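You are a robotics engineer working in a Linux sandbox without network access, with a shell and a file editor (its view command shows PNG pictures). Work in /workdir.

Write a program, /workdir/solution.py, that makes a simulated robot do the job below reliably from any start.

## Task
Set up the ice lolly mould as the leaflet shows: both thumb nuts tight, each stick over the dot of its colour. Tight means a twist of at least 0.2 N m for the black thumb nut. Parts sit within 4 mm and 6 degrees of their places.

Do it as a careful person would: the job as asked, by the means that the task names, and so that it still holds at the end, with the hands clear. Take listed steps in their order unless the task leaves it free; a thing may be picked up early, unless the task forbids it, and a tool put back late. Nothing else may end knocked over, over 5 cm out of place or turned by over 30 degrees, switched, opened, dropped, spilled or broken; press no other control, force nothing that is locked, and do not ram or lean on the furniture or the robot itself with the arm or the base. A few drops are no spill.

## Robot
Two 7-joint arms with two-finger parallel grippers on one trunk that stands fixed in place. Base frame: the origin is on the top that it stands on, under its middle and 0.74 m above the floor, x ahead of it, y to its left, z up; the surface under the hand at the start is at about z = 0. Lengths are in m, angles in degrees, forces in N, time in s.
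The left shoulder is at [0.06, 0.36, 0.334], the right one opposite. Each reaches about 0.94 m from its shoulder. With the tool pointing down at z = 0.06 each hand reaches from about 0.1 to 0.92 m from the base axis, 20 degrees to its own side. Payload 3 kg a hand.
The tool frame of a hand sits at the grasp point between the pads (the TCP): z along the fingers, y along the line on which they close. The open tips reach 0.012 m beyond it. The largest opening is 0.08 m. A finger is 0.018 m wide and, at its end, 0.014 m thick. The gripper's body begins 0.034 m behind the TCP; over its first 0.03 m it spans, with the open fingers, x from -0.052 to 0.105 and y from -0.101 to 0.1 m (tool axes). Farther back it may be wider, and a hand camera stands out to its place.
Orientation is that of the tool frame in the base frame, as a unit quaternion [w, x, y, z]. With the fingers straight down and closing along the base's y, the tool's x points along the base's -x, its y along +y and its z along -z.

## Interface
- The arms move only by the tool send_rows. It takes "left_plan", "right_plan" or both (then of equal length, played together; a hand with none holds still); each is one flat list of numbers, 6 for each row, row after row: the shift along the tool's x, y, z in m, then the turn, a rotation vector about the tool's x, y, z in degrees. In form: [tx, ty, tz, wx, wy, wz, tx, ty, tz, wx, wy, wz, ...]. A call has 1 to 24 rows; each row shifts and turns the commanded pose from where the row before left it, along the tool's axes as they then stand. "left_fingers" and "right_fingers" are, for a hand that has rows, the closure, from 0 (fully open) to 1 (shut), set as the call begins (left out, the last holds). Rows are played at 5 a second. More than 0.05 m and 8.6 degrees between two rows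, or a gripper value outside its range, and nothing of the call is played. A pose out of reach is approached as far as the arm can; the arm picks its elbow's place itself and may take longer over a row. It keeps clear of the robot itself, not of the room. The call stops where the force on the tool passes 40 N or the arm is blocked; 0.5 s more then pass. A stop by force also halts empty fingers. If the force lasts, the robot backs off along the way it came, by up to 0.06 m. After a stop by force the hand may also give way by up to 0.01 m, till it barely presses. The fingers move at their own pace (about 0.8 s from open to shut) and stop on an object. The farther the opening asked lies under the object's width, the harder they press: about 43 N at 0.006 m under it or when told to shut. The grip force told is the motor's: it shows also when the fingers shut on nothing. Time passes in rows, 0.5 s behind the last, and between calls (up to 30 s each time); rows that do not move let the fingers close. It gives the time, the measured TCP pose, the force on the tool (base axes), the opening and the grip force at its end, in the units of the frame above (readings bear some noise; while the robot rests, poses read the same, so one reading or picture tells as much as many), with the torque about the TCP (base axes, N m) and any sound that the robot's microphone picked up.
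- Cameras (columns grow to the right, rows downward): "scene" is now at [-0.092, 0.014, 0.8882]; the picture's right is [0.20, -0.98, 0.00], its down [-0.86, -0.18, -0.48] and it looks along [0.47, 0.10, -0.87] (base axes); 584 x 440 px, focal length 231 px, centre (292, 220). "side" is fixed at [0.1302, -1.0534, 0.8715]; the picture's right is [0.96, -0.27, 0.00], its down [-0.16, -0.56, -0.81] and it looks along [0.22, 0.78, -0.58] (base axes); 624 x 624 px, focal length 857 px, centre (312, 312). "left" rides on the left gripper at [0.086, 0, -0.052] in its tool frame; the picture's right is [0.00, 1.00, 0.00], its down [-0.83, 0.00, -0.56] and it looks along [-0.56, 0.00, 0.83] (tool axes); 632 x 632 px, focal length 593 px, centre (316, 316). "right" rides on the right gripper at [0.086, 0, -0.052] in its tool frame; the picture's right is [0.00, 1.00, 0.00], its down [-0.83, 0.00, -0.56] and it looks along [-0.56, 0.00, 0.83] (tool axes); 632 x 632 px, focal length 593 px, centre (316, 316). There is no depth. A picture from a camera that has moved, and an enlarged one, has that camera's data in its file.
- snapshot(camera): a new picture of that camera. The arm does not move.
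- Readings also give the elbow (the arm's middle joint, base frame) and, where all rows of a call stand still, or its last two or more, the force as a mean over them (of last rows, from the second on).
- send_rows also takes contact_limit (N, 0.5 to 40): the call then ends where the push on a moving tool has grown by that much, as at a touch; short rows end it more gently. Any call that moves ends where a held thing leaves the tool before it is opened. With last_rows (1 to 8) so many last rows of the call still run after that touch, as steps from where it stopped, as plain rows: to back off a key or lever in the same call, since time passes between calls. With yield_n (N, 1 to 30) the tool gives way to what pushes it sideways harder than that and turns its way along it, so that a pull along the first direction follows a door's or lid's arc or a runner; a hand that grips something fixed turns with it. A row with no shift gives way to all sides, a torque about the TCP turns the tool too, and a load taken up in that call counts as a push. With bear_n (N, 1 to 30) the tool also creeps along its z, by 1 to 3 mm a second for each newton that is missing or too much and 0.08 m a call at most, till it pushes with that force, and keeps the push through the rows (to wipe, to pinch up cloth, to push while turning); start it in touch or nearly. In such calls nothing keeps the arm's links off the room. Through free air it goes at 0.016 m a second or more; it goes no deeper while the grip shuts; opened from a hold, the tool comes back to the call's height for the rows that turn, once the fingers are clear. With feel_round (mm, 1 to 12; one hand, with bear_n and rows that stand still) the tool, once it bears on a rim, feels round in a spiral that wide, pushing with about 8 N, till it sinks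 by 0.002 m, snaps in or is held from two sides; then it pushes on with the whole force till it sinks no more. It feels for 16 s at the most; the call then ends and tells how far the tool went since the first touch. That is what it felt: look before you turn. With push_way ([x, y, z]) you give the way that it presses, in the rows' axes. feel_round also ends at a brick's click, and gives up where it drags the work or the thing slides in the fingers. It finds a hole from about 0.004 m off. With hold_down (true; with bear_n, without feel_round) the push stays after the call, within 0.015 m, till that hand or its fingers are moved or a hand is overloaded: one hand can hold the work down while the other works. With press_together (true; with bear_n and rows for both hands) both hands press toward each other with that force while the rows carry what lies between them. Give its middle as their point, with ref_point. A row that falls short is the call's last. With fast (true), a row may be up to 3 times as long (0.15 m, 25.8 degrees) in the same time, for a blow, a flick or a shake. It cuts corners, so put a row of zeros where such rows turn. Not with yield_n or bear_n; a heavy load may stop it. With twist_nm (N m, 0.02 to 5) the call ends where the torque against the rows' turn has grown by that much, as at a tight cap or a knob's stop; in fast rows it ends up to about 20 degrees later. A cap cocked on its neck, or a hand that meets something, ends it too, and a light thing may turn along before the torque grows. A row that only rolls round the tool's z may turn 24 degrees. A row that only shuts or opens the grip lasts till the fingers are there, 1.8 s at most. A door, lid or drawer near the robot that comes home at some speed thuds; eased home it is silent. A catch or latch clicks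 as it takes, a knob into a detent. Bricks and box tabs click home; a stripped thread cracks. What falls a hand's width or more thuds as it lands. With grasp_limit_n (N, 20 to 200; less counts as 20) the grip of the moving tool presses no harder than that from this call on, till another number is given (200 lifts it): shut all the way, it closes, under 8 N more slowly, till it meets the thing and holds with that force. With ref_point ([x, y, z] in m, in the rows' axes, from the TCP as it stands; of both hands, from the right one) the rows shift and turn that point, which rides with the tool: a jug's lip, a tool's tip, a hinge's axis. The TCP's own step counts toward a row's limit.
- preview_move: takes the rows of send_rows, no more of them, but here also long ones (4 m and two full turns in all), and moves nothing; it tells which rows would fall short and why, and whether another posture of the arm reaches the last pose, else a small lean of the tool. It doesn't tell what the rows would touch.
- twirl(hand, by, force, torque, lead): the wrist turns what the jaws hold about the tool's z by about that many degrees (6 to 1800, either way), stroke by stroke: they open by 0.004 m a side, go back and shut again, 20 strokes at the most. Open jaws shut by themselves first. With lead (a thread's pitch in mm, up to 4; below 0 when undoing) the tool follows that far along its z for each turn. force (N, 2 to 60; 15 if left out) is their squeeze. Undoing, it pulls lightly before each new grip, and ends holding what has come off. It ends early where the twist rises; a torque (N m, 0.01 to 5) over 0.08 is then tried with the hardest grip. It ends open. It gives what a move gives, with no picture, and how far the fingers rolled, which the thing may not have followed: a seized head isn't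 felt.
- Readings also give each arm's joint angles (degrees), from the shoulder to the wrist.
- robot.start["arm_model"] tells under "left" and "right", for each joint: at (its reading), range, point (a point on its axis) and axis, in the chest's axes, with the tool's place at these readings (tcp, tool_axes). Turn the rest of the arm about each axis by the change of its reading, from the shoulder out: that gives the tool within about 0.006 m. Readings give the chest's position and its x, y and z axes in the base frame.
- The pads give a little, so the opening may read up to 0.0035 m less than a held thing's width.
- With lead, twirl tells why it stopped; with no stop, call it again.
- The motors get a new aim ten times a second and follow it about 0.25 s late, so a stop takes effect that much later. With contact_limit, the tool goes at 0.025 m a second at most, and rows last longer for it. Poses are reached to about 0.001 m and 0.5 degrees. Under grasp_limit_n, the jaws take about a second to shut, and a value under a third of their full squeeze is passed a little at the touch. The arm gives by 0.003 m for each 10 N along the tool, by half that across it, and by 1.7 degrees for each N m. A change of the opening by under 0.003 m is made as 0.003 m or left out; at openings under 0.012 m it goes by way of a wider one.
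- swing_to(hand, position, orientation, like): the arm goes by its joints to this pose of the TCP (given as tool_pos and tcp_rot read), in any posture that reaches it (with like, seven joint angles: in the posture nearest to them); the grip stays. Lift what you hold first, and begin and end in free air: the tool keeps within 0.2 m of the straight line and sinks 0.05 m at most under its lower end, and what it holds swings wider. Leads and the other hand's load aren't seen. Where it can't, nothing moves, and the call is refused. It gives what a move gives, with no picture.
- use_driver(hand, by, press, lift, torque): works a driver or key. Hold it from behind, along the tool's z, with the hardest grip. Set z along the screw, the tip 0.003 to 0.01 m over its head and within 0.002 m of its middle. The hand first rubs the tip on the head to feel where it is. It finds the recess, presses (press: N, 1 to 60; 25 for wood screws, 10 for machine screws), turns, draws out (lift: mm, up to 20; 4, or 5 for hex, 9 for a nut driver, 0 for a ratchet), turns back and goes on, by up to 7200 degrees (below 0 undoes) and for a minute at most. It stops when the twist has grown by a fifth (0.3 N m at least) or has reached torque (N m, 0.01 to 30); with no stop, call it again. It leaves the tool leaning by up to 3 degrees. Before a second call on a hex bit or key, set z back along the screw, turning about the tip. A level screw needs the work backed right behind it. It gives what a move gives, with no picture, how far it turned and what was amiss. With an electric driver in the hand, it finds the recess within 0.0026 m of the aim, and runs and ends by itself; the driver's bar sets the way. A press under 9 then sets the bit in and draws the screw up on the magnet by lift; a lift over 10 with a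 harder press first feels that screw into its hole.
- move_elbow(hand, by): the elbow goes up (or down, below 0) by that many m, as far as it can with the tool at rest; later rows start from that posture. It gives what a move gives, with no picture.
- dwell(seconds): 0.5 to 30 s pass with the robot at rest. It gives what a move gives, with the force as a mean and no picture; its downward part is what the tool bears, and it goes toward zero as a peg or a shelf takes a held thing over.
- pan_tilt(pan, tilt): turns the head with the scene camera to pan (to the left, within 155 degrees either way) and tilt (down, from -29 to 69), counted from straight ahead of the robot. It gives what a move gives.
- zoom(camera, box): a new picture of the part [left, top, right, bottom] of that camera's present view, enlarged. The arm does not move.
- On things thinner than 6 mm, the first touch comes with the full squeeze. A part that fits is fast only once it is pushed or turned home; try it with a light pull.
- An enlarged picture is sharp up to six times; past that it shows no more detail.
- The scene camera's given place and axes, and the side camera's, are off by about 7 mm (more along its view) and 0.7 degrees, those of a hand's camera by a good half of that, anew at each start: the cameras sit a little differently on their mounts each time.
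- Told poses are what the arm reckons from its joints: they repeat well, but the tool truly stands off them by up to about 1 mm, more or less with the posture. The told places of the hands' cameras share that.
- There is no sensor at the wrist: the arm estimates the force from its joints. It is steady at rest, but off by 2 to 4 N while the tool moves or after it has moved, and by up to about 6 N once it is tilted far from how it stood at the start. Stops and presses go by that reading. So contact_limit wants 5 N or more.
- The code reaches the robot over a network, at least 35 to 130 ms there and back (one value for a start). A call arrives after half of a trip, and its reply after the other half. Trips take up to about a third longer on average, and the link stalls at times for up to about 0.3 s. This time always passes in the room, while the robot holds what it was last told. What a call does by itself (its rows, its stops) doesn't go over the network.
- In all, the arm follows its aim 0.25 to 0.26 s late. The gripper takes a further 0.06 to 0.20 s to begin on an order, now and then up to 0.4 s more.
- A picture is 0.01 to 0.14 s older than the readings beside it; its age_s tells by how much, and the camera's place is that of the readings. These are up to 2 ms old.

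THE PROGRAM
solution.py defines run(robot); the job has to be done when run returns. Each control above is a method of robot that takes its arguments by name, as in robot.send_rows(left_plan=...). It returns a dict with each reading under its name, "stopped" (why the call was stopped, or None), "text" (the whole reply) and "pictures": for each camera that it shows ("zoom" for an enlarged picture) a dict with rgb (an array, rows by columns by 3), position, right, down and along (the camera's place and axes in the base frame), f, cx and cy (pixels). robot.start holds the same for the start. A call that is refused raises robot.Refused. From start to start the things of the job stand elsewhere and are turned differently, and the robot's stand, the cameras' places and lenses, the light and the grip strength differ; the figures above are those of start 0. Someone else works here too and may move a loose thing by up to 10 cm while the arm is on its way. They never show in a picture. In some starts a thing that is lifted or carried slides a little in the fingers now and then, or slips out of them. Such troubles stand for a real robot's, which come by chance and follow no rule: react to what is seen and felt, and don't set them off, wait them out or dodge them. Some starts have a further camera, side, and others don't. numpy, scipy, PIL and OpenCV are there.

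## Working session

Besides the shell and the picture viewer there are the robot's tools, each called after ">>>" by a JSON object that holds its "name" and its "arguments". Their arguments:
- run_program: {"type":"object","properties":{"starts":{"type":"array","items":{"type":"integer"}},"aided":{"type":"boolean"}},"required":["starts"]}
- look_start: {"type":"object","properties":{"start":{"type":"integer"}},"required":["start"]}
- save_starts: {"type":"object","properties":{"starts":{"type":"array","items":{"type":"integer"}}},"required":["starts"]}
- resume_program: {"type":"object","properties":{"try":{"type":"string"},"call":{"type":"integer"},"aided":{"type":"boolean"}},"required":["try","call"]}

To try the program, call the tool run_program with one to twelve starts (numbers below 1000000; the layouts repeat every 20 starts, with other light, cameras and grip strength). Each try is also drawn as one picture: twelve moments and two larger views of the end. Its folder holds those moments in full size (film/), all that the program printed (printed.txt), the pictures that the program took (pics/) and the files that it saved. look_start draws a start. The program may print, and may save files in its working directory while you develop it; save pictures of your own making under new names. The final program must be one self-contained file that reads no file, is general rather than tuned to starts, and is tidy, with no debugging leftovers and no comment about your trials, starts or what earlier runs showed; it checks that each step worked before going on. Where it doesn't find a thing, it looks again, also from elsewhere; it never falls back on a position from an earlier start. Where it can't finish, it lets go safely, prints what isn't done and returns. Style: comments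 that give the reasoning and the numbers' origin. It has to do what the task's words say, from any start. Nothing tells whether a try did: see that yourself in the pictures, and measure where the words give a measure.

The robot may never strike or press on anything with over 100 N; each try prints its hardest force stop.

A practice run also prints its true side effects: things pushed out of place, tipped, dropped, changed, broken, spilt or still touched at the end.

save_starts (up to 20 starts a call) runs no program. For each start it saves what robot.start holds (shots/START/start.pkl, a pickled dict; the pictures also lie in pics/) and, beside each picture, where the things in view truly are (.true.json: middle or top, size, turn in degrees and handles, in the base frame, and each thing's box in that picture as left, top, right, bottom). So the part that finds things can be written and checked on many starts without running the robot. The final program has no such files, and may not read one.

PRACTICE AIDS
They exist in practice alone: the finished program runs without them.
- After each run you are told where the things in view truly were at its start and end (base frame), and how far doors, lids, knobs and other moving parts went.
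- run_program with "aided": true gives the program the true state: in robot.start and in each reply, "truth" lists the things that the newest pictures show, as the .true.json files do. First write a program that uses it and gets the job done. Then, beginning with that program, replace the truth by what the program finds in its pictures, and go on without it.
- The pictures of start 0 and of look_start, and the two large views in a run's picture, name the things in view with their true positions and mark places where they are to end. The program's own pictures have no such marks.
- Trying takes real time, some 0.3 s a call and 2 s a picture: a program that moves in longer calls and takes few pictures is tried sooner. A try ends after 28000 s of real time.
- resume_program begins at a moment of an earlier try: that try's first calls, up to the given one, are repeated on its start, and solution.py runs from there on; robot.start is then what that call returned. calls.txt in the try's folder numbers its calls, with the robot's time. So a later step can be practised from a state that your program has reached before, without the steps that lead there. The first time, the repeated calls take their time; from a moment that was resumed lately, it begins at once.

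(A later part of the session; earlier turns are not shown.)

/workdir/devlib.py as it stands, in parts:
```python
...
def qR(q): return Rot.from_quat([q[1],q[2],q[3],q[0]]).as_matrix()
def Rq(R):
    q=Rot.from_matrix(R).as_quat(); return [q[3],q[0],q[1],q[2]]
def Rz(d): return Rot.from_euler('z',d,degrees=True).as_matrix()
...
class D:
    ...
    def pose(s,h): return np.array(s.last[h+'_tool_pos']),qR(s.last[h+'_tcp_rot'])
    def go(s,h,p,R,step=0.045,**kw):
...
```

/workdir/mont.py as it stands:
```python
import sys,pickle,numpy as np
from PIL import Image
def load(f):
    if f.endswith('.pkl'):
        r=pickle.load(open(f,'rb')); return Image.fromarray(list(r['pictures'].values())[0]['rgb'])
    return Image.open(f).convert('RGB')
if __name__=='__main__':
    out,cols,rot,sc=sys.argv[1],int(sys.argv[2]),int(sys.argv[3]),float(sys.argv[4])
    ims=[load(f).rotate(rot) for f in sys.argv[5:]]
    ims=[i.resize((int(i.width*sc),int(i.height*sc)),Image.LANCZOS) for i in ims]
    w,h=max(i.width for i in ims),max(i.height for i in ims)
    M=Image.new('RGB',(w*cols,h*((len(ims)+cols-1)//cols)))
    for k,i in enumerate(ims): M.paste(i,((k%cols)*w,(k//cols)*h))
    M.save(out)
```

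View /workdir/v/a.png

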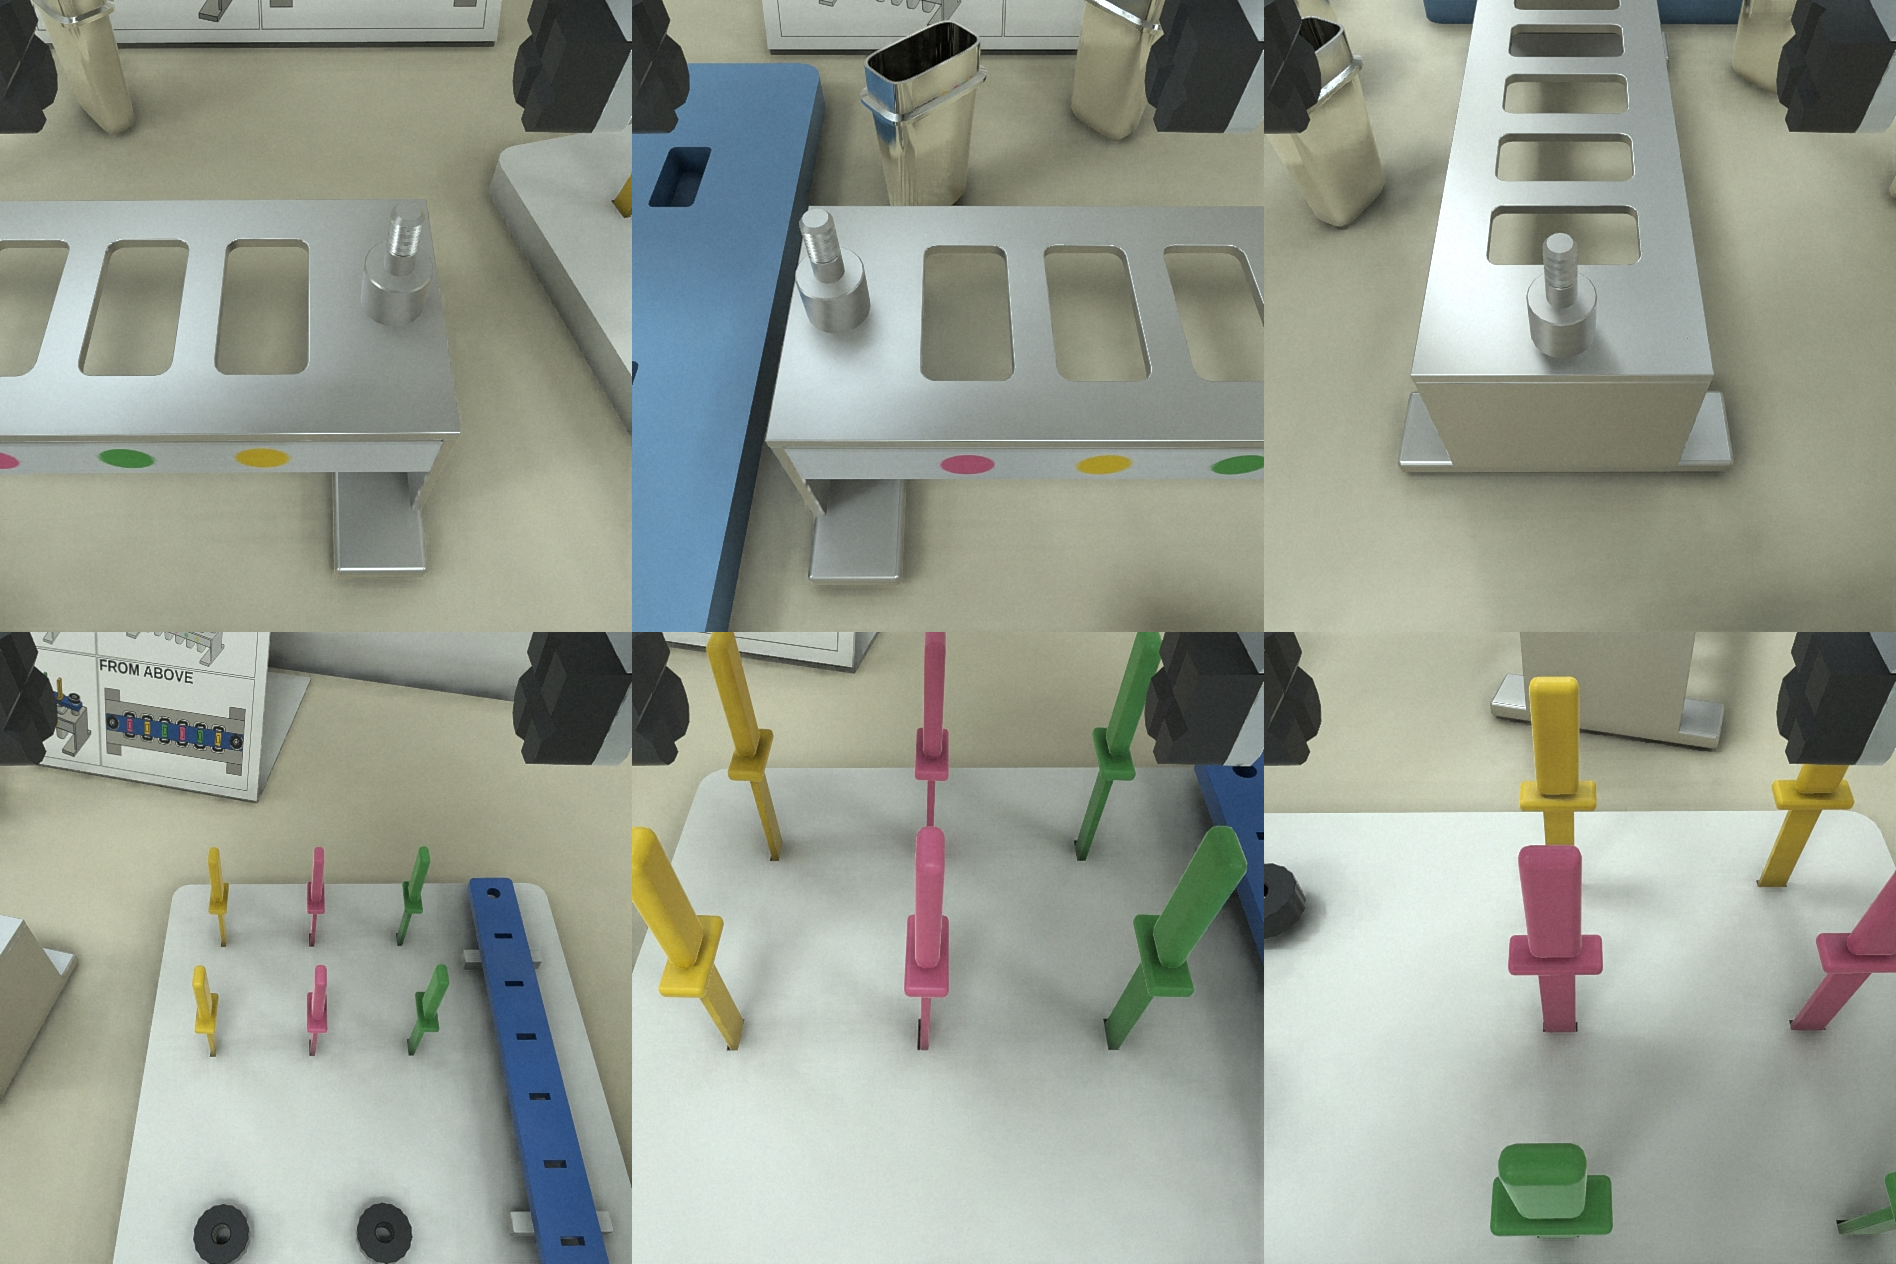

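View /workdir/v/b.png

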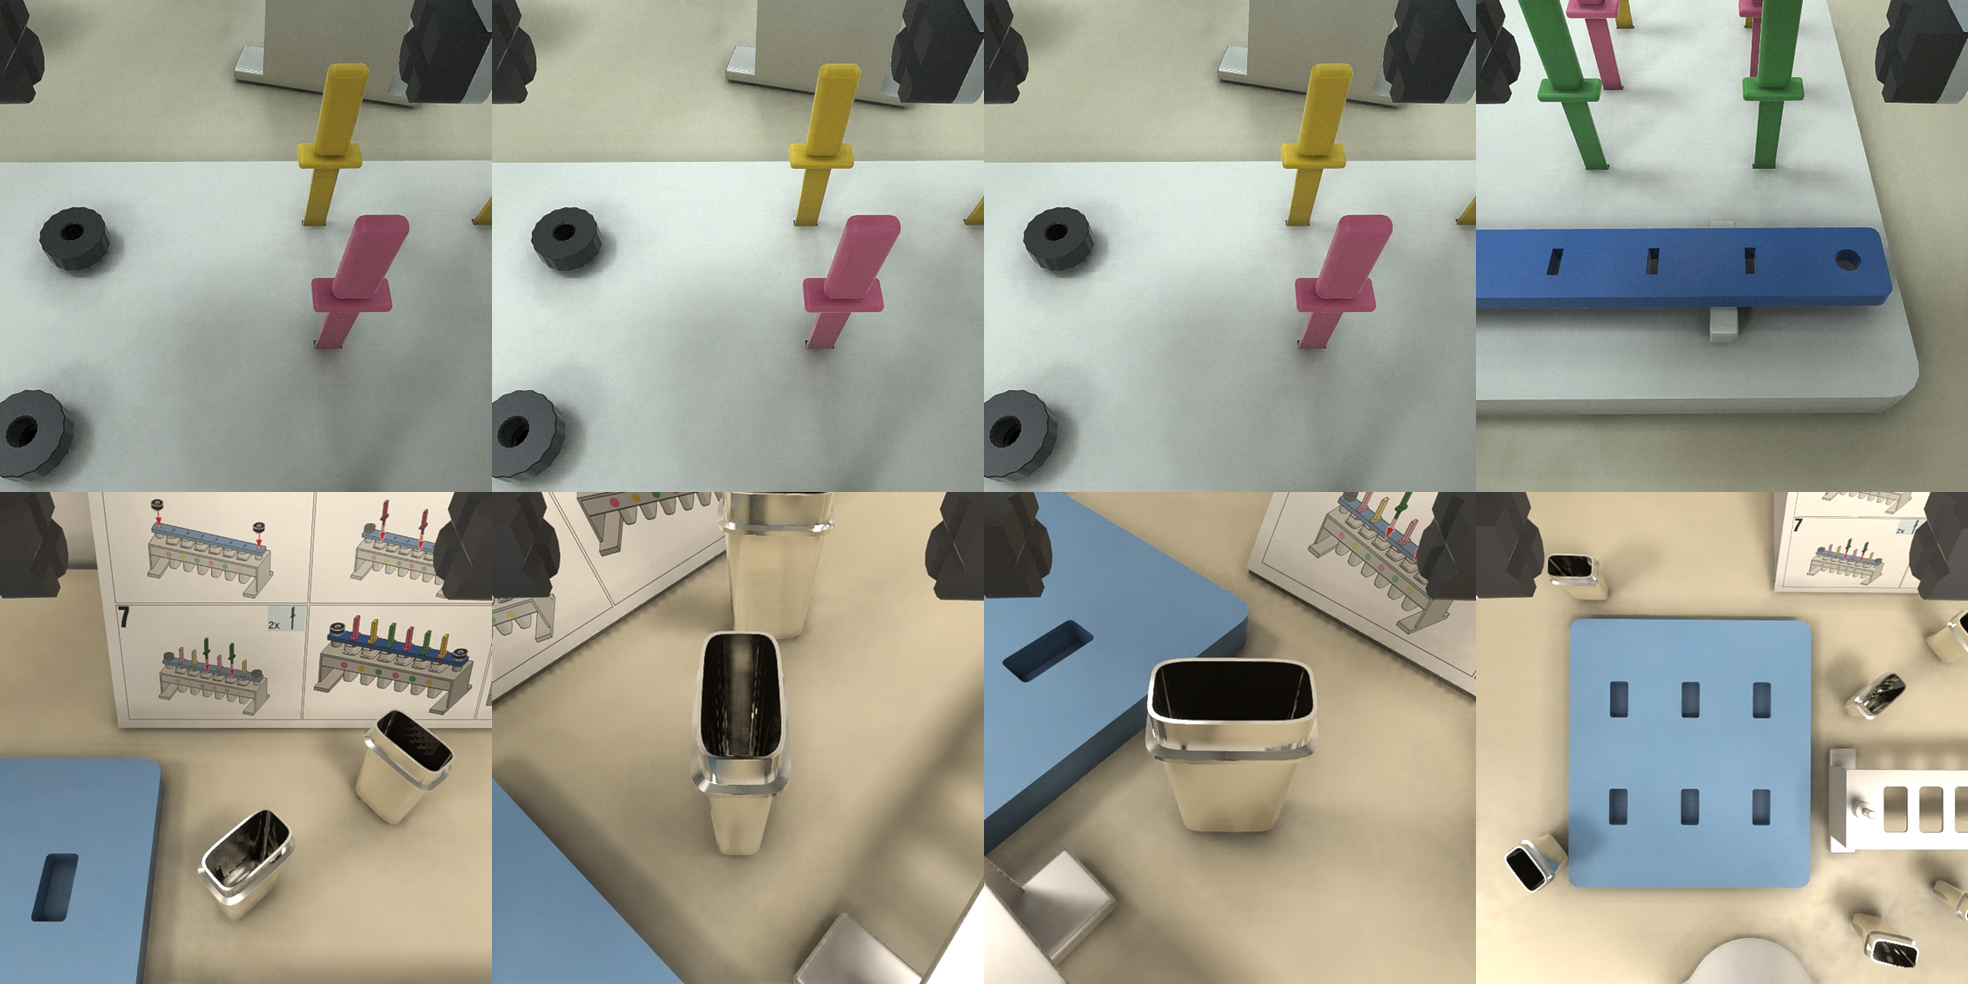

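```bash
cd /workdir
cat > tri.py <<'E'
import pickle,glob,numpy as np
def P(n,run='003_start0'):
    r=pickle.load(open(glob.glob(f'runs/{run}/snap{n:03d}*')[0],'rb')); return list(r['pictures'].values())[0]
def ray(p,u,v):  # coordinates in the 180-deg rotated picture
    u,v=632-u,632-v
    d=p['along']+p['right']*(u-p['cx'])/p['f']+p['down']*(v-p['cy'])/p['f']; return p['position'],d/np.linalg.norm(d)
def tri(*obs):
    A=np.zeros((3,3));b=np.zeros(3)
    for n,u,v in obs:
        o,d=ray(P(n),u%632,v%632); M=np.eye(3)-np.outer(d,d); A+=M;b+=M@o
    return np.round(np.linalg.solve(A,b),4)
def onz(n,u,v,z):
    o,d=ray(P(n),u%632,v%632); return np.round(o+d*(z-o[2])/d[2],4)
if __name__=='__main__':
    print('deck corner fr',tri((7,459,432),(6,1874,1040),(9,1412,375)))
    print('deck corner fl',tri((8,767,440),(6,1266,1050)))
    print('deck corner br',tri((7,427,200),(6,1830,906),(9,1712,375)))
    print('stud r',tri((7,409,212),(6,1853,927),(9,1560,243)))
    print('stud l',tri((8,817,218),(6,1283,932)))
    print('boss r',tri((7,398,266),(6,1834,959),(9,1561,295)))
    print('dot',tri((7,262,458),(6,1759,1058)),tri((7,126,459),(6,1684,1059)),tri((8,967,464),(6,1380,1062)))
    for u,v in [(220,310),(309,310),(268,239),(262,374),(92,310),(180,310)]: print(onz(7,u,v,0.072))
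E
python3 tri.py; python3 - <<'E'
import sys; sys.path.insert(0,'/workdir')
from mont import *
import glob
def c(n,box,s=4):
    i=load(glob.glob(f'/workdir/runs/003_start0/snap{n:03d}*')[0]).rotate(180).crop(box); return i.resize((i.width*s,i.height*s),Image.BICUBIC)
M=Image.new('RGB',(1760,880))
M.paste(c(9,(200,180,400,400)),(0,0)); M.paste(c(19,(200,200,440,420)),(800,0)); M.save('/workdir/v/a.png')
E
```

```text
deck corner fr [ 0.2487 -0.0064  0.073 ]
deck corner fl [0.2527 0.2778 0.0642]
deck corner br [ 0.3286 -0.0059  0.0714]
stud r [0.2873 0.0079 0.1092]
stud l [0.2864 0.2598 0.1122]
boss r [0.2868 0.0085 0.0876]
dot [0.2491 0.0449 0.0585] [0.2484 0.0809 0.0595] [0.2487 0.2251 0.0584]
[0.2878 0.0578 0.072 ]
[0.2877 0.0324 0.072 ]
[0.3143 0.0452 0.072 ]
[0.2672 0.0448 0.072 ]
[0.2878 0.0942 0.072 ]
[0.2878 0.0691 0.072 ]
```

View /workdir/v/a.png

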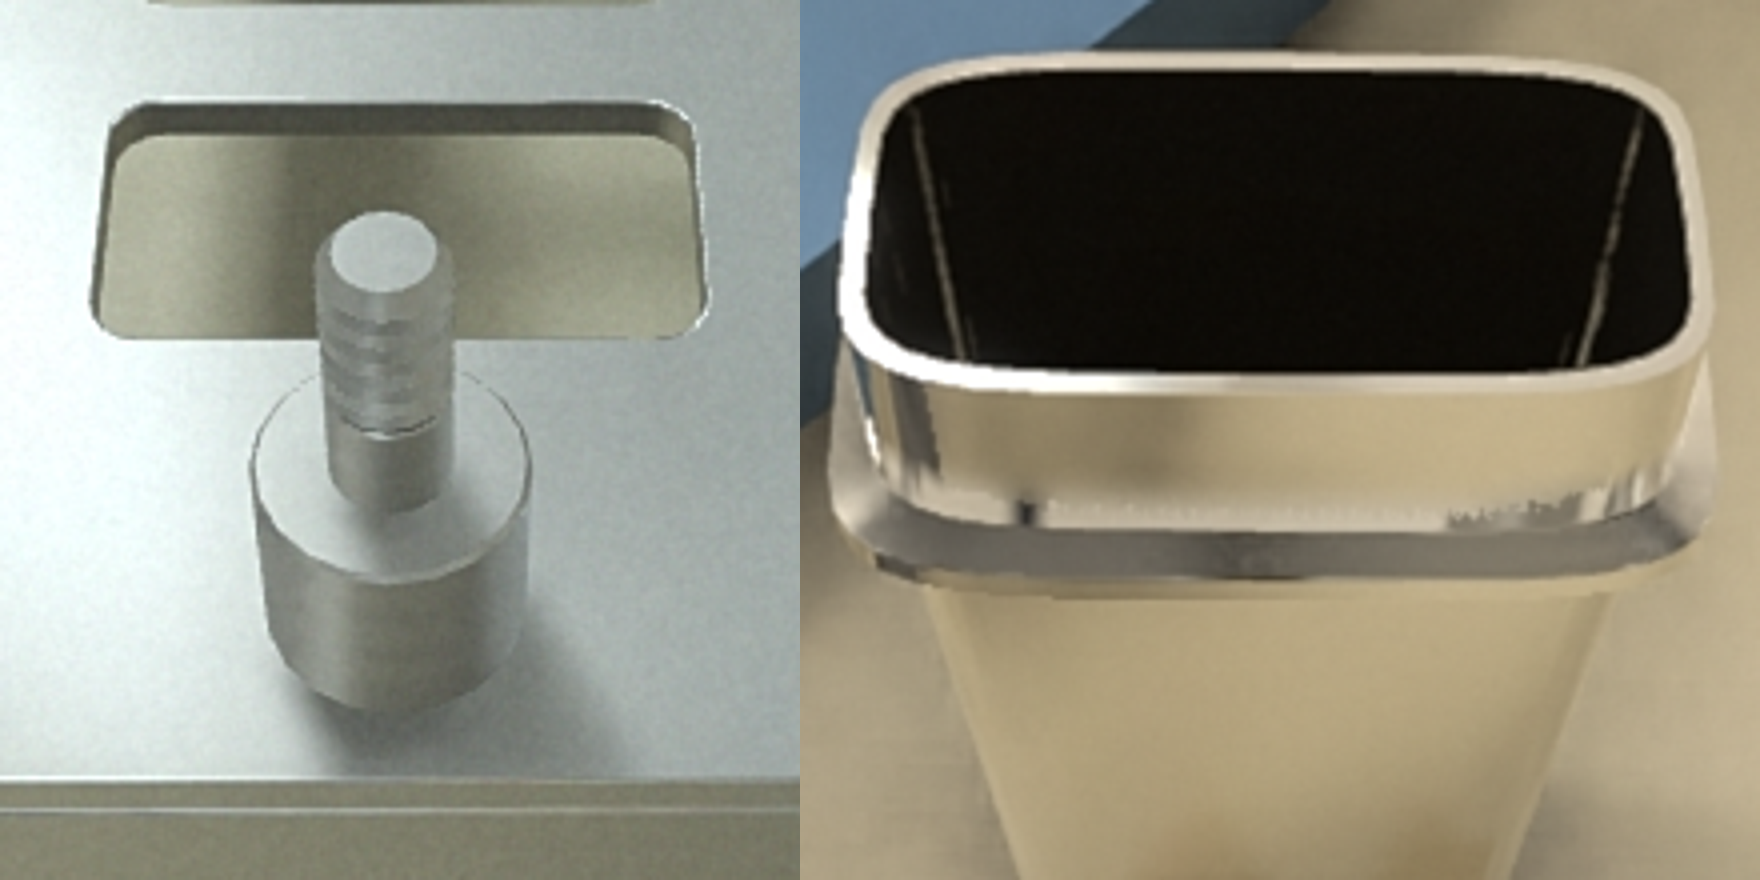

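```bash
cd /workdir; cat > kin.py <<'E'
import numpy as np
def rot(axis, a):
    a=np.radians(np.asarray(a,float)); c,s=np.cos(a),np.sin(a)
    R=np.zeros(a.shape+(3,3)); i,j=(axis+1)%3,(axis+2)%3
    R[...,axis,axis]=1; R[...,i,i]=c; R[...,j,j]=c; R[...,j,i]=s; R[...,i,j]=-s
    return R
UP=np.array([0.0825,0,0.316]); FORE=np.array([-0.0825,0,0.384]); HAND=np.array([-0.088,0,0.207])
LO=np.array([-164,-99,-164,6,-164,-33,-209.]); HI=np.array([164,99,164,174,164,179,119.])
def T(R): return np.swapaxes(R,-1,-2)
class Kin:
    def __init__(s,h):
        s.S=np.array([0.06,0.36 if h=='left' else -0.36,0.334])
        s.sg=np.array([-1,1,-1,1,-1,1,-1.]) if h=='left' else np.ones(7)
    def fk(s,q):
        q=np.asarray(q)*s.sg
        R3=rot(2,q[...,0])@rot(1,q[...,1])@rot(2,q[...,2]); E=s.S+R3@UP
        R4=R3@rot(1,q[...,3]); W=E+R4@FORE
        R6=R4@rot(2,q[...,4])@rot(1,q[...,5])
        return W+R6@HAND,R6@rot(2,q[...,6]),E,W
    def ik(s,p,R,step=4):
        q7=np.arange(LO[6],HI[6],step)*s.sg[6]
        R6=R@rot(2,-q7); W=p-R6@HAND; d=W-s.S
        c=((d**2).sum(1)-UP@UP-FORE@FORE)/(2*np.linalg.norm(UP)*np.linalg.norm(FORE))
        out=[]
        with np.errstate(invalid='ignore'):
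            q4=np.degrees(np.arccos(c)+np.arctan2(UP[0],UP[2])-np.arctan2(FORE[0],FORE[2]))
            u=rot(1,-q4)@UP+FORE; v=np.einsum('nji,nj->ni',R6,d)
            a=np.degrees(np.arcsin(-v[:,1]/u[:,0]))
            for q5 in (a,180-a):
                q6=np.degrees(np.arctan2(u[:,0]*np.cos(np.radians(q5)),u[:,2])-np.arctan2(v[:,0],v[:,2]))
                R3=R6@rot(1,-q6)@rot(2,-q5)@rot(1,-q4)
                q1=np.degrees(np.arctan2(R3[:,1,2],R3[:,0,2])); q2=np.degrees(np.arccos(R3[:,2,2])); q3=np.degrees(np.arctan2(R3[:,2,1],-R3[:,2,0]))
                out+= [np.stack([q1,q2,q3,q4,q5,q6,q7],1),np.stack([q1+180,-q2,q3+180,q4,q5,q6,q7],1)]
            q=np.concatenate(out)*s.sg; q[:,:6]=(q[:,:6]+180)%360-180
            return q[((q>LO)&(q<HI)).all(1)]
def down(yaw,pitch=0): return rot(2,yaw)@np.diag([-1.,1,-1])@rot(1,pitch)
if __name__=='__main__':
    np.set_printoptions(precision=3,suppress=True,linewidth=150)
    print(Kin('left').fk([-8.5, -44.4, -15.2, 154.2, -11.0, 69.5, -15.7])[:3])
    print(Kin('right').fk([40.0, 23.7, 3.5, 89.8, -1.5, 66.6, 43.8])[:3])
    k=Kin('right')
    for r in (0.12,0.14,0.17,0.2,0.23,0.26,0.3,0.7,0.75,0.8):
        for z in (0.03,0.08,0.16,0.24):
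            q=k.ik(k.S*[1,1,0]+[r,0,z],down(45),1)
            if len(q)==0: print(r,z,None); continue
            m=np.minimum(q-LO,HI-q).min(1); print(r,z,len(q),m.max().round(),q[m.argmax()].round())
E
python3 kin.py
```

```text
(array([0.349, 0.499, 0.35 ]), array([[-1.   ,  0.002,  0.002],
       [ 0.002,  1.   , -0.004],
       [-0.002, -0.004, -1.   ]]), array([-0.106,  0.357,  0.615]))
(array([0.555, 0.1  , 0.306]), array([[-1.   , -0.   , -0.001],
       [-0.   ,  1.   , -0.   ],
       [ 0.001, -0.   , -1.   ]]), array([ 0.212, -0.226,  0.59 ]))
0.12 0.03 42 2.0 [  21.   12.   -7.  172.  162.    4. -193.]
0.12 0.08 None
0.12 0.16 None
0.12 0.24 None
0.14 0.03 106 5.0 [  17.   13.   -4.  169.  159.    2. -191.]
0.14 0.08 104 2.0 [-101.    3.  111.  172.  161.  -10. -196.]
0.14 0.16 52 2.0 [-147.   24.  157.  172.  162.  -31. -198.]
0.14 0.24 None
0.17 0.03 170 9.0 [  11.   14.    1.  165.  155.   -1. -187.]
0.17 0.08 220 7.0 [ -59.    5.   70.  167.  157.  -12. -192.]
0.17 0.16 68 2.0 [-141.   19.  150.  167.  162.  -31. -199.]
0.17 0.24 None
0.2 0.03 218 14.0 [   4.   16.    7.  160.  150.   -4. -184.]
0.2 0.08 288 12.0 [ -45.    8.   55.  162.  152.  -15. -188.]
0.2 0.16 64 2.0 [-132.   14.  140.  161.  162.  -31. -201.]
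0.2 0.24 None
0.23 0.03 340 18.0 [  -2.   18.   14.  156.  145.   -8. -180.]
0.23 0.08 260 16.0 [ -40.   12.   50.  157.  148.  -17. -185.]
0.23 0.16 48 1.0 [-118.   11.  124.  156.  163.  -32. -203.]
0.23 0.24 20 1.0 [ 124.   97. -120.  173.   61.  101.  -95.]
0.26 0.03 376 22.0 [  -9.   21.   20.  151.  142.  -11. -178.]
0.26 0.08 292 13.0 [ -33.   15.   42.  152.  150.  -20. -189.]
0.26 0.16 36 1.0 [123.  90. -99. 173.  81.  91. -95.]
0.26 0.24 132 5.0 [ 119.   93. -118.  169.   63.   98.  -96.]
0.3 0.03 403 17.0 [  13.   25.  -21.  143. -146.  -16.   96.]
0.3 0.08 419 10.0 [ -26.   19.   33.  143.  154.  -23. -195.]
0.3 0.16 187 8.0 [114.  89. -98. 166.  82.  91. -97.]
0.3 0.24 199 12.0 [ 113.   86. -115.  162.   65.   94.  -96.]
0.7 0.03 109 48.0 [  0.  51.   0.  88.   0.  41. -45.]
0.7 0.08 113 54.0 [  0.  45.   0.  90.   0.  45. -45.]
0.7 0.16 117 62.0 [  0.  37.   0.  90.   0.  52. -45.]
0.7 0.24 125 67.0 [  0.  32.   0.  87.   0.  61. -45.]
0.75 0.03 81 39.0 [  0.  60.   0.  70.   0.  50. -45.]
0.75 0.08 91 45.0 [  0.  54.   0.  72.   0.  53. -45.]
0.75 0.16 95 52.0 [  0.  47.   0.  73.   0.  60. -45.]
0.75 0.24 97 56.0 [  0.  43.   0.  69.   0.  68. -45.]
0.8 0.03 15 19.0 [  0.  80.   0.  32.   0.  68. -45.]
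0.8 0.08 35 28.0 [  0.  71.   0.  41.   0.  67. -45.]
0.8 0.16 49 35.0 [  0.  64.   0.  42.   0.  73. -45.]
0.8 0.24 None
```

```bash
cd /workdir; cat > solution.py <<'E'
import os,sys,time
sys.path.insert(0,'/workdir')
from devlib import *
np.set_printoptions(precision=2,suppress=True,linewidth=150)
def run(robot):
    d=D(robot)
    T=robot.start['truth']
    g=lambda n:[t for t in T if t['name'].endswith(n)]
    def st(h,tag=''):
        r=d.last; print(tag,r['time'],r[h+'_tool_pos'],r[h+'_force'],r[h+'_finger_gap'],r[h+'_finger_force'],r['stopped'])
    def fine(h,p,R,n=2,v=False):
        for i in range(n):
            d.go(h,p,R); q,Q=d.pose(h)
            if v: print('  err',(q-p)*1000,np.degrees(Rot.from_matrix(Q@R.T).as_rotvec()))
    def grip(h,c,**kw):
        d.last=robot.send_rows(**{h+'_plan':[0.]*6,h+'_fingers':c},**kw)
    def snap(h,tag):
        r=robot.snapshot(camera=h); d.n+=1; r['read']=d.last; r['hand']=h
        pickle.dump(r,open(f'snap{d.n:03d}_{tag}.pkl','wb')); return r
    def extra(r): print('   |'.join(l for l in r['text'].split('\n') if not l.startswith(('left_','right_','chest','head'))))
    t=time.time()
    r=robot.preview_move(right_plan=[0.1,0,0,0,0,0]*3); print(r['text'],list(r),time.time()-t)
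    r=robot.preview_move(right_plan=[0.1,0,0,0,0,0]); print(r['text'],list(r))
    r=robot.preview_move(right_plan=[0,0.38,0,0,0,0]+[0.05,0,0,0,0,0]*9); print(r['text'])
    F=g('frame')[0]; c=np.array(F['centre'])*[1,1,0]; RF=Rz(F['yaw']); fy=F['yaw']
    d.go('right',[0.35,-0.5,0.35],down(0))
    h='left'
    d.go(h,[0.4,0.1,0.33],down(0))
    cups=sorted(g('cup'),key=lambda t:-t['centre'][1])[:2]
    for i,t in enumerate(cups):
        p=np.array(t['centre'])*[1,1,0]; y=(t['yaw']+90)%180-90
        d.go(h,p+[0,0,0.22],down(y)); fine(h,p+[0,0,0.13],down(y),4,True); snap(h,'cup')
        fine(h,p+[0,0,0.083],down(y)); grip(h,1.0); st(h,'cupgrip'); snap(h,'cupheld')
        d.go(h,p+[0,0,0.22],down(y)); snap(h,'cupheld')
        q=c+RF@[-0.018+0.036*i,0,0]
        d.go(h,q+[0,0,0.22],down(fy)); fine(h,q+[0,0,0.165],down(fy)); snap(h,'cupover')
        d.go(h,q+[0,0,0.085],down(fy),step=0.005,contact_limit=6); st(h,'cupin'); extra(d.last)
        grip(h,0.2); d.go(h,q+[0,0,0.22],down(fy))
    snap(h,'cupsin')
    d.go(h,[0.35,0.45,0.3],down(0))
    h='right'; t=g('bar')[0]; p=np.array(t['centre'])*[1,1,0]; y=t['yaw']
    grip(h,0.4)
    d.go(h,p+[0,0,0.2],down(y)); snap(h,'bar'); fine(h,p+[0,0,0.13],down(y)); snap(h,'bar')
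    d.go(h,p+[0,0,0.038],down(y),step=0.005,contact_limit=6); st(h,'bar down'); snap(h,'bar')
    d.snap('side','side')
    d.go(h,p+[0,0,0.2],down(y))
E
```

```text
(no output)
```

>>> {"name": "run_program", "arguments": {"starts": [7], "aided": true}}

```text
start 7: the program ran to its end; ended at 66 s after 55 calls; force stops 0; side effects: none; picture: runs/004_start7/film.png
truly, at the start (base frame, m): lolly mould frame middle [0.297, 0.0, 0.056], turned -93.0 degrees; lolly mould cup middle [0.15, 0.147, 0.041], turned -176.0 degrees; lolly stick middle [0.37, -0.268, 0.055], turned -89.0 degrees; lolly mould cup middle [0.16, 0.046, 0.041], turned -25.0 degrees; lolly stick middle [0.449, -0.207, 0.055], turned -89.0 degrees; lolly mould cup middle [0.472, 0.004, 0.041], turned -3.0 degrees; lolly stick middle [0.371, -0.328, 0.055], turned -89.0 degrees; lolly mould cup middle [0.468, 0.522, 0.041], turned 36.0 degrees; lolly stick middle [0.45, -0.267, 0.055], turned -89.0 degrees; lolly mould cup middle [0.509, 0.289, 0.041], turned -169.0 degrees; lolly stick middle [0.451, -0.327, 0.055], turned -89.0 degrees; lolly mould cup middle [0.441, -0.072, 0.041], turned 7.0 degrees; lolly stick middle [0.369, -0.208, 0.055], turned -89.0 degrees; stick guide bar middle [0.352, -0.391, 0.034], turned 1.0 degrees; black thumb nut middle [0.265, -0.222, 0.028], turned -89.0 degrees; black thumb nut middle [0.266, -0.302, 0.028], turned -89.0 degrees
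truly, at the end (base frame, m): lolly mould frame middle [0.297, 0.0, 0.056], turned -93.0 degrees; lolly mould cup middle [0.15, 0.147, 0.041], turned -176.0 degrees; lolly stick middle [0.37, -0.268, 0.055], turned -89.0 degrees; lolly mould cup middle [0.16, 0.046, 0.041], turned -25.0 degrees; lolly stick middle [0.449, -0.207, 0.055], turned -89.0 degrees; lolly mould cup middle [0.472, 0.004, 0.041], turned -3.0 degrees; lolly stick middle [0.371, -0.328, 0.055], turned -89.0 degrees; lolly mould cup middle [0.298, 0.018, 0.05], turned -93.0 degrees; lolly stick middle [0.45, -0.267, 0.055], turned -89.0 degrees; lolly mould cup middle [0.296, -0.017, 0.05], turned 87.0 degrees; lolly stick middle [0.451, -0.327, 0.055], turned -89.0 degrees; lolly mould cup middle [0.441, -0.072, 0.041], turned 7.0 degrees; lolly stick middle [0.369, -0.208, 0.055], turned -89.0 degrees; stick guide bar middle [0.352, -0.391, 0.034], turned 1.0 degrees; black thumb nut middle [0.265, -0.222, 0.028], turned -89.0 degrees; black thumb nut middle [0.266, -0.302, 0.028], turned -89.0 degrees
0.11, 0.05]
left_finger_gap: 0.0449
left_finger_force: 39.9
left_joint angles: [57.0, 11.3, 1.0, 147.6, -0.7, 21.2, -34.4]
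left_elbow: [0.1371, 0.2389, 0.6281]
right_tool_pos: [0.35, -0.4997, 0.3502]
right_tcp_rot: [-0.001, -0.001, 1.0, -0.001]
right_force: [0.0, 0.2, -0.1]
right_ft_torque: [-0.11, -0.07, 0.01]
right_finger_gap: 0.08
right_finger_force: 0.0
right_joint angles: [-15.4, -43.2, -9.0, 154.3, -6.8, 68.7, -19.6]
right_elbow: [-0.0949, -0.331, 0.6199]
left joints allow a turn about the tool's z of: [220.0, -200.0]
chest position: [0.0002, 0.0, 0.334]
chest axes: [[1.0, 0.0, 0.0], [0.0, 1.0, 0.0], [0.0, 0.0, 1.0]]
head pan, tilt: [6.2, 63.6]
stopped in row 16 (left hand): the force on the tool changed by as much as was asked; the commanded pose now lies on the row's line, as far along as the tool got
cupin 50.4 [0.2963, -0.0183, 0.0919] [-0.8, 0.0, 4.7] 0.0449 39.9 stopped in row 16 (left hand): the force on the tool changed by as much as was asked; the commanded pose now lies on the row's line, as far along as the tool got
time: 50.4   |left joints allow a turn about the tool's z of: [220.0, -200.0]   |stopped in row 16 (left hand): the force on the tool changed by as much as was asked; the commanded pose now lies on the row's line, as far along as the tool got
STOP time: 64.8
left_tool_pos: [0.3511, 0.4491, 0.3005]
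left_tcp_rot: [0.0, 0.001, 1.0, 0.001]
left_force: [-0.9, -0.1, -0.7]
left_ft_torque: [-0.16, 0.03, 0.04]
left_finger_gap: 0.0638
left_finger_force: 0.1
left_joint angles: [2.7, -46.3, -19.3, 162.1, -15.7, 63.4, -3.9]
left_elbow: [-0.1131, 0.3962, 0.6089]
right_tool_pos: [0.3529, -0.3908, 0.0717]
right_tcp_rot: [0.002, -0.009, 1.0, 0.003]
right_force: [-1.5, 0.5, 0.0]
right_ft_torque: [-0.24, -0.29, -0.03]
right_finger_gap: 0.0481
right_finger_force: 0.0
right_joint angles: [-82.4, -37.9, 99.6, 166.0, 81.9, 37.9, -60.8]
right_elbow: [0.1141, -0.146, 0.5752]
right joints allow a turn about the tool's z of: [180.0, -190.0]
chest position: [0.0002, 0.0, 0.334]
chest axes: [[1.0, 0.0, 0.0], [0.0, 1.0, 0.0], [0.0, 0.0, 1.0]]
head pan, tilt: [6.2, 63.6]
stopped in row 14 (right hand): the force on the tool changed by as much as was asked; the commanded pose now lies on the row's line, as far along as the tool got
bar down 64.8 [0.3529, -0.3908, 0.0717] [-1.5, 0.5, 0.0] 0.0481 0.0 stopped in row 14 (right hand): the force on the tool changed by as much as was asked; the commanded pose now lies on the row's line, as far along as the tool got
```

```bash
cd /workdir; grep -v -E '^(left|right)[_ ][jtfe]|^chest|^head' runs/004_start7/printed.txt | head -50 | cut -c1-700; ls runs/004_start7/*.pkl; python3 mont.py v/a.png 4 180 0.7 runs/004_start7/snap00[2348]*.pkl runs/004_start7/snap009*.pkl runs/004_start7/snap01[123]*.pkl
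```

```text
right hand would fall short: row 3 (row 3: the arm would meet the robot's body; short by 0.09 m and 0.0 degrees; no clear posture reaches the last pose from here; it does with the tool turned by [0.0, 30.0, 0.0] degrees about the base axes) ['stopped', 'text', 'right hand would fall short', 'truth', 'pictures'] 0.24319100379943848
every row is in reach ['stopped', 'text', 'every row is in reach', 'truth', 'pictures']
right hand would fall short: row 1, 9, 10 (row 1: the arm would meet the other arm; short by 0.013 m and 0.0 degrees; no clear posture reaches the last pose from here; it does with the tool turned by [0.0, 30.0, 0.0] degrees about the base axes)
  err [-0.1  0.1 -0.2] [ 0.25 -0.4   0.11]
  err [ 0.1  1.  -0.1] [0.33 0.11 0.22]
  err [ 0.1  0.2 -0.1] [-0.25  0.04 -0.25]
  err [ 0.2  0.1 -0.1] [-0.14  0.07 -0.25]
cupgrip 14.6 [0.4681, 0.5214, 0.0829] [0.7, -0.4, 1.8] 0.0449 40.2 None
STOP time: 25.9
stopped in row 17 (left hand): the force on the tool changed by as much as was asked; the commanded pose now lies on the row's line, as far along as the tool got
cupin 25.9 [0.2982, 0.0183, 0.0918] [-0.7, -0.2, 1.3] 0.0449 39.2 stopped in row 17 (left hand): the force on the tool changed by as much as was asked; the commanded pose now lies on the row's line, as far along as the tool got
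time: 25.9   |left joints allow a turn about the tool's z of: [180.0, -200.0]   |stopped in row 17 (left hand): the force on the tool changed by as much as was asked; the commanded pose now lies on the row's line, as far along as the tool got
  err [ 0.3 -0.4  0. ] [-0.02  0.23  0.02]
  err [ 0.2 -0.5 -0.3] [-0.02  0.23  0.02]
  err [0.  0.4 0. ] [ 0.04 -0.46 -0.56]
  err [-1.   0.4  0. ] [-0.02  0.23  0.02]
cupgrip 38.4 [0.5098, 0.2888, 0.0829] [0.5, 0.1, 0.7] 0.0449 40.2 None
STOP time: 50.4
stopped in row 16 (left hand): the force on the tool changed by as much as was asked; the commanded pose now lies on the row's line, as far along as the tool got
cupin 50.4 [0.2963, -0.0183, 0.0919] [-0.8, 0.0, 4.7] 0.0449 39.9 stopped in row 16 (left hand): the force on the tool changed by as much as was asked; the commanded pose now lies on the row's line, as far along as the tool got
time: 50.4   |left joints allow a turn about the tool's z of: [220.0, -200.0]   |stopped in row 16 (left hand): the force on the tool changed by as much as was asked; the commanded pose now lies on the row's line, as far along as the tool got
STOP time: 64.8
stopped in row 14 (right hand): the force on the tool changed by as much as was asked; the commanded pose now lies on the row's line, as far along as the tool got
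bar down 64.8 [0.3529, -0.3908, 0.0717] [-1.5, 0.5, 0.0] 0.0481 0.0 stopped in row 14 (right hand): the force on the tool changed by as much as was asked; the commanded pose now lies on the row's line, as far along as the tool got
runs/004_start7/snap001_cup.pkl
runs/004_start7/snap002_cupheld.pkl
runs/004_start7/snap003_cupheld.pkl
runs/004_start7/snap004_cupover.pkl
runs/004_start7/snap005_cup.pkl
runs/004_start7/snap006_cupheld.pkl
runs/004_start7/snap007_cupheld.pkl
runs/004_start7/snap008_cupover.pkl
runs/004_start7/snap009_cupsin.pkl
runs/004_start7/snap010_bar.pkl
runs/004_start7/snap011_bar.pkl
runs/004_start7/snap012_bar.pkl
runs/004_start7/snap013_side.pkl
```

View /workdir/v/a.png

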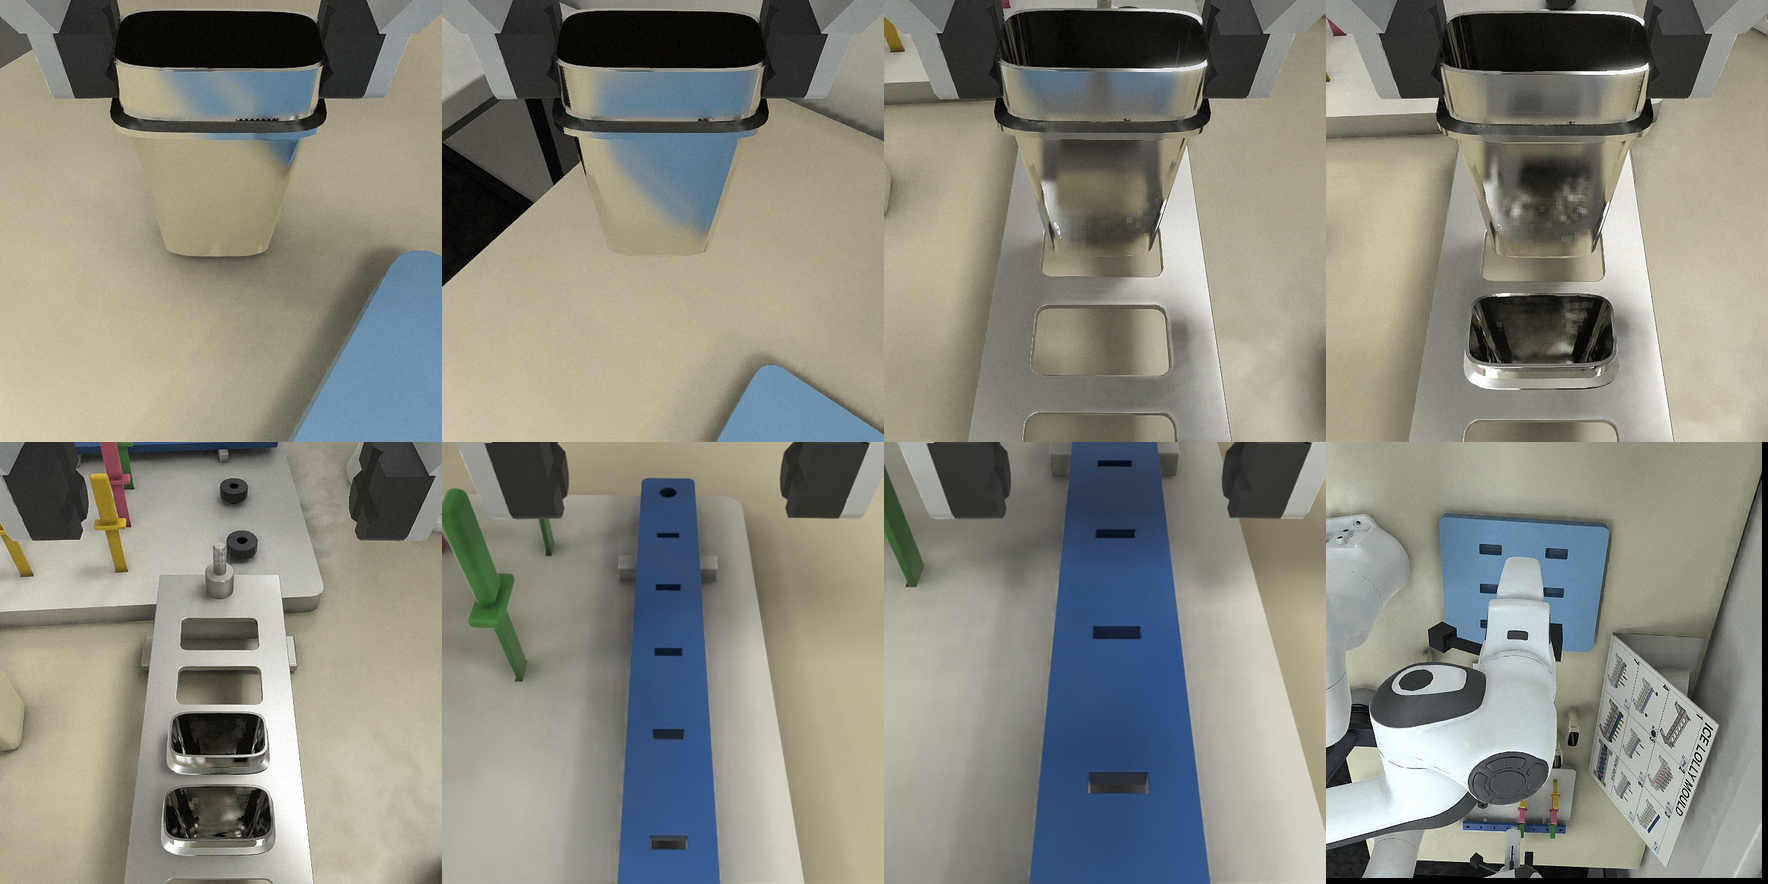

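```bash
cd /workdir
python3 - <<'E'
import pickle,glob,numpy as np
from devlib import *
np.set_printoptions(precision=2,suppress=True,linewidth=150)
def rel(rd,h,p):
    R=qR(rd[h+'_tcp_rot']); return R.T@(p['position']-rd[h+'_tool_pos'])*1000, np.degrees(Rot.from_matrix(R.T@np.stack([p['right'],p['down'],p['along']],1)).as_euler('ZXY')),p['f']
for s in range(6):
    d=pickle.load(open(f'shots/{s}/start.pkl','rb'))
    print(s,*rel(d,'left',d['pictures']['left']),*rel(d,'right',d['pictures']['right']))
for f in sorted(glob.glob('runs/004_start7/snap*.pkl'))[:-1]:
    r=pickle.load(open(f,'rb')); print(r['hand'],r['read'][r['hand']+'_tool_pos'],*rel(r['read'],r['hand'],r['pictures'][r['hand']]))
E
cat > solution.py <<'E'
import os,sys,time
sys.path.insert(0,'/workdir')
from devlib import *
import kin
np.set_printoptions(precision=2,suppress=True,linewidth=150)
def run(robot):
    d=D(robot); L=open('log.txt','w')
    def pr(*a): print(*a,file=L,flush=True)
    h='left'; K=kin.Kin(h)
    def err(tag,p,R):
        q,Q=d.pose(h); f=K.fk(d.last[h+'_joint angles'])[0]
        pr(tag,d.last['time'],(q-p)*1000,np.degrees(Rot.from_matrix(Q@R.T).as_rotvec()),'fk',(f-p)*1000,d.last[h+'_force'],d.last['stopped'])
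    def swing(p,R):
        qs=K.ik(p,R,1); q=qs[np.argmin(np.abs(qs[:,2])+np.abs(qs[:,4]))]
        t=time.time(); d.last=robot.swing_to(hand=h,position=list(p),orientation=Rq(R),like=list(q)); err('swing',p,R); pr(q,d.last[h+'_joint angles'],time.time()-t,[l for l in d.last['text'].split('\n') if not l.startswith(('left','right','chest','head'))])
    def rows(v,R,n=1,**kw):
        d.last=robot.send_rows(left_plan=(list(R.T@np.array(v)/n)+[0,0,0])*n,**kw)
    for p,R in ((np.array([0.35,0.0,0.25]),down(-93)),(np.array([0.4,0.3,0.25]),down(20,20)),(np.array([0.3,-0.15,0.25]),down(-40))):
        swing(p,R)
        for i in range(2): rows([0,0,0],R); err('zero',p,R)
        d.last=robot.dwell(seconds=2); err('dwell',p,R)
        for v in [[0.0004,0,0]]*4+[[-0.0004,0,0]]*4+[[0,0.001,0]]*2+[[0,-0.001,0]]*2:
            rows(v,R); p=p+v; err(str(v),p,R)
        for i in range(3): v=[0,0,-0.01]; rows(v,R,2); p=p+v; err('down',p,R)
        for i in range(3): v=[0,0,-0.01]; rows(v,R,5,contact_limit=5); p=p+v; err('downc',p,R)
E
```

```text
0 [ 86.2   1.1 -52.5] [ 89.95 -34.24  -0.03] 593.3 [ 87.1   -0.13 -51.93] [ 90.07 -34.26   0.07] 593.3
1 [ 85.7   0.4 -52. ] [ 89.88 -34.3   -0.14] 593.3 [ 86.4    0.63 -51.8 ] [ 89.91 -34.28  -0.12] 593.3
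2 [ 87.4   -0.31 -52.17] [ 89.98 -34.14   0.09] 593.3 [ 86.4   -0.77 -51.4 ] [ 89.94 -34.2    0.01] 593.3
3 [ 85.5   0.3 -52. ] [ 90.08 -34.22   0.01] 593.3 [ 86.4   0.6 -52. ] [ 90.05 -34.23   0.  ] 593.3
4 [ 86.4    1.03 -52.2 ] [ 90.07 -34.24   0.08] 593.3 [ 86.5   -0.17 -51.2 ] [ 90.11 -34.24   0.1 ] 593.3
5 [ 87.     0.8  -52.23] [ 90.02 -34.24  -0.05] 593.3 [ 86.6  -0.3 -51.6] [ 90.04 -34.16  -0.1 ] 593.3
left [0.4682, 0.5221, 0.1299] [ 85.57   0.2  -52.19] [ 90.05 -34.21  -0.12] 593.3
left [0.4681, 0.5214, 0.0829] [ 85.67  -0.3  -52.13] [ 90.06 -34.22  -0.03] 593.3
left [0.4679, 0.5226, 0.2196] [ 85.69  -0.13 -52.32] [ 89.98 -34.2   -0.11] 593.3
left [0.297, 0.0187, 0.1656] [ 86.62   0.81 -51.86] [ 90.1  -34.12  -0.01] 593.3
left [0.508, 0.2894, 0.13] [ 85.87   0.1  -51.96] [ 90.06 -34.31  -0.02] 593.3
left [0.5098, 0.2888, 0.0829] [ 85.67   0.51 -52.44] [ 90.1  -34.21  -0.01] 593.3
left [0.5081, 0.2894, 0.2204] [ 85.28   0.15 -51.53] [ 90.03 -34.29   0.02] 593.3
left [0.2952, -0.0194, 0.1648] [ 86.79   0.66 -52.03] [ 90.1  -34.18   0.06] 593.3
left [0.2959, -0.0179, 0.2203] [ 86.71   0.44 -51.97] [ 90.09 -34.21   0.  ] 593.3
right [0.3517, -0.3912, 0.2002] [ 86.71   0.56 -51.53] [ 90.05 -34.28  -0.13] 593.3
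right [0.3524, -0.3912, 0.1307] [ 86.8    0.58 -51.87] [ 90.1  -34.23  -0.02] 593.3
right [0.3529, -0.3908, 0.0717] [ 86.4    0.77 -51.65] [ 90.08 -34.19  -0.12] 593.3
```

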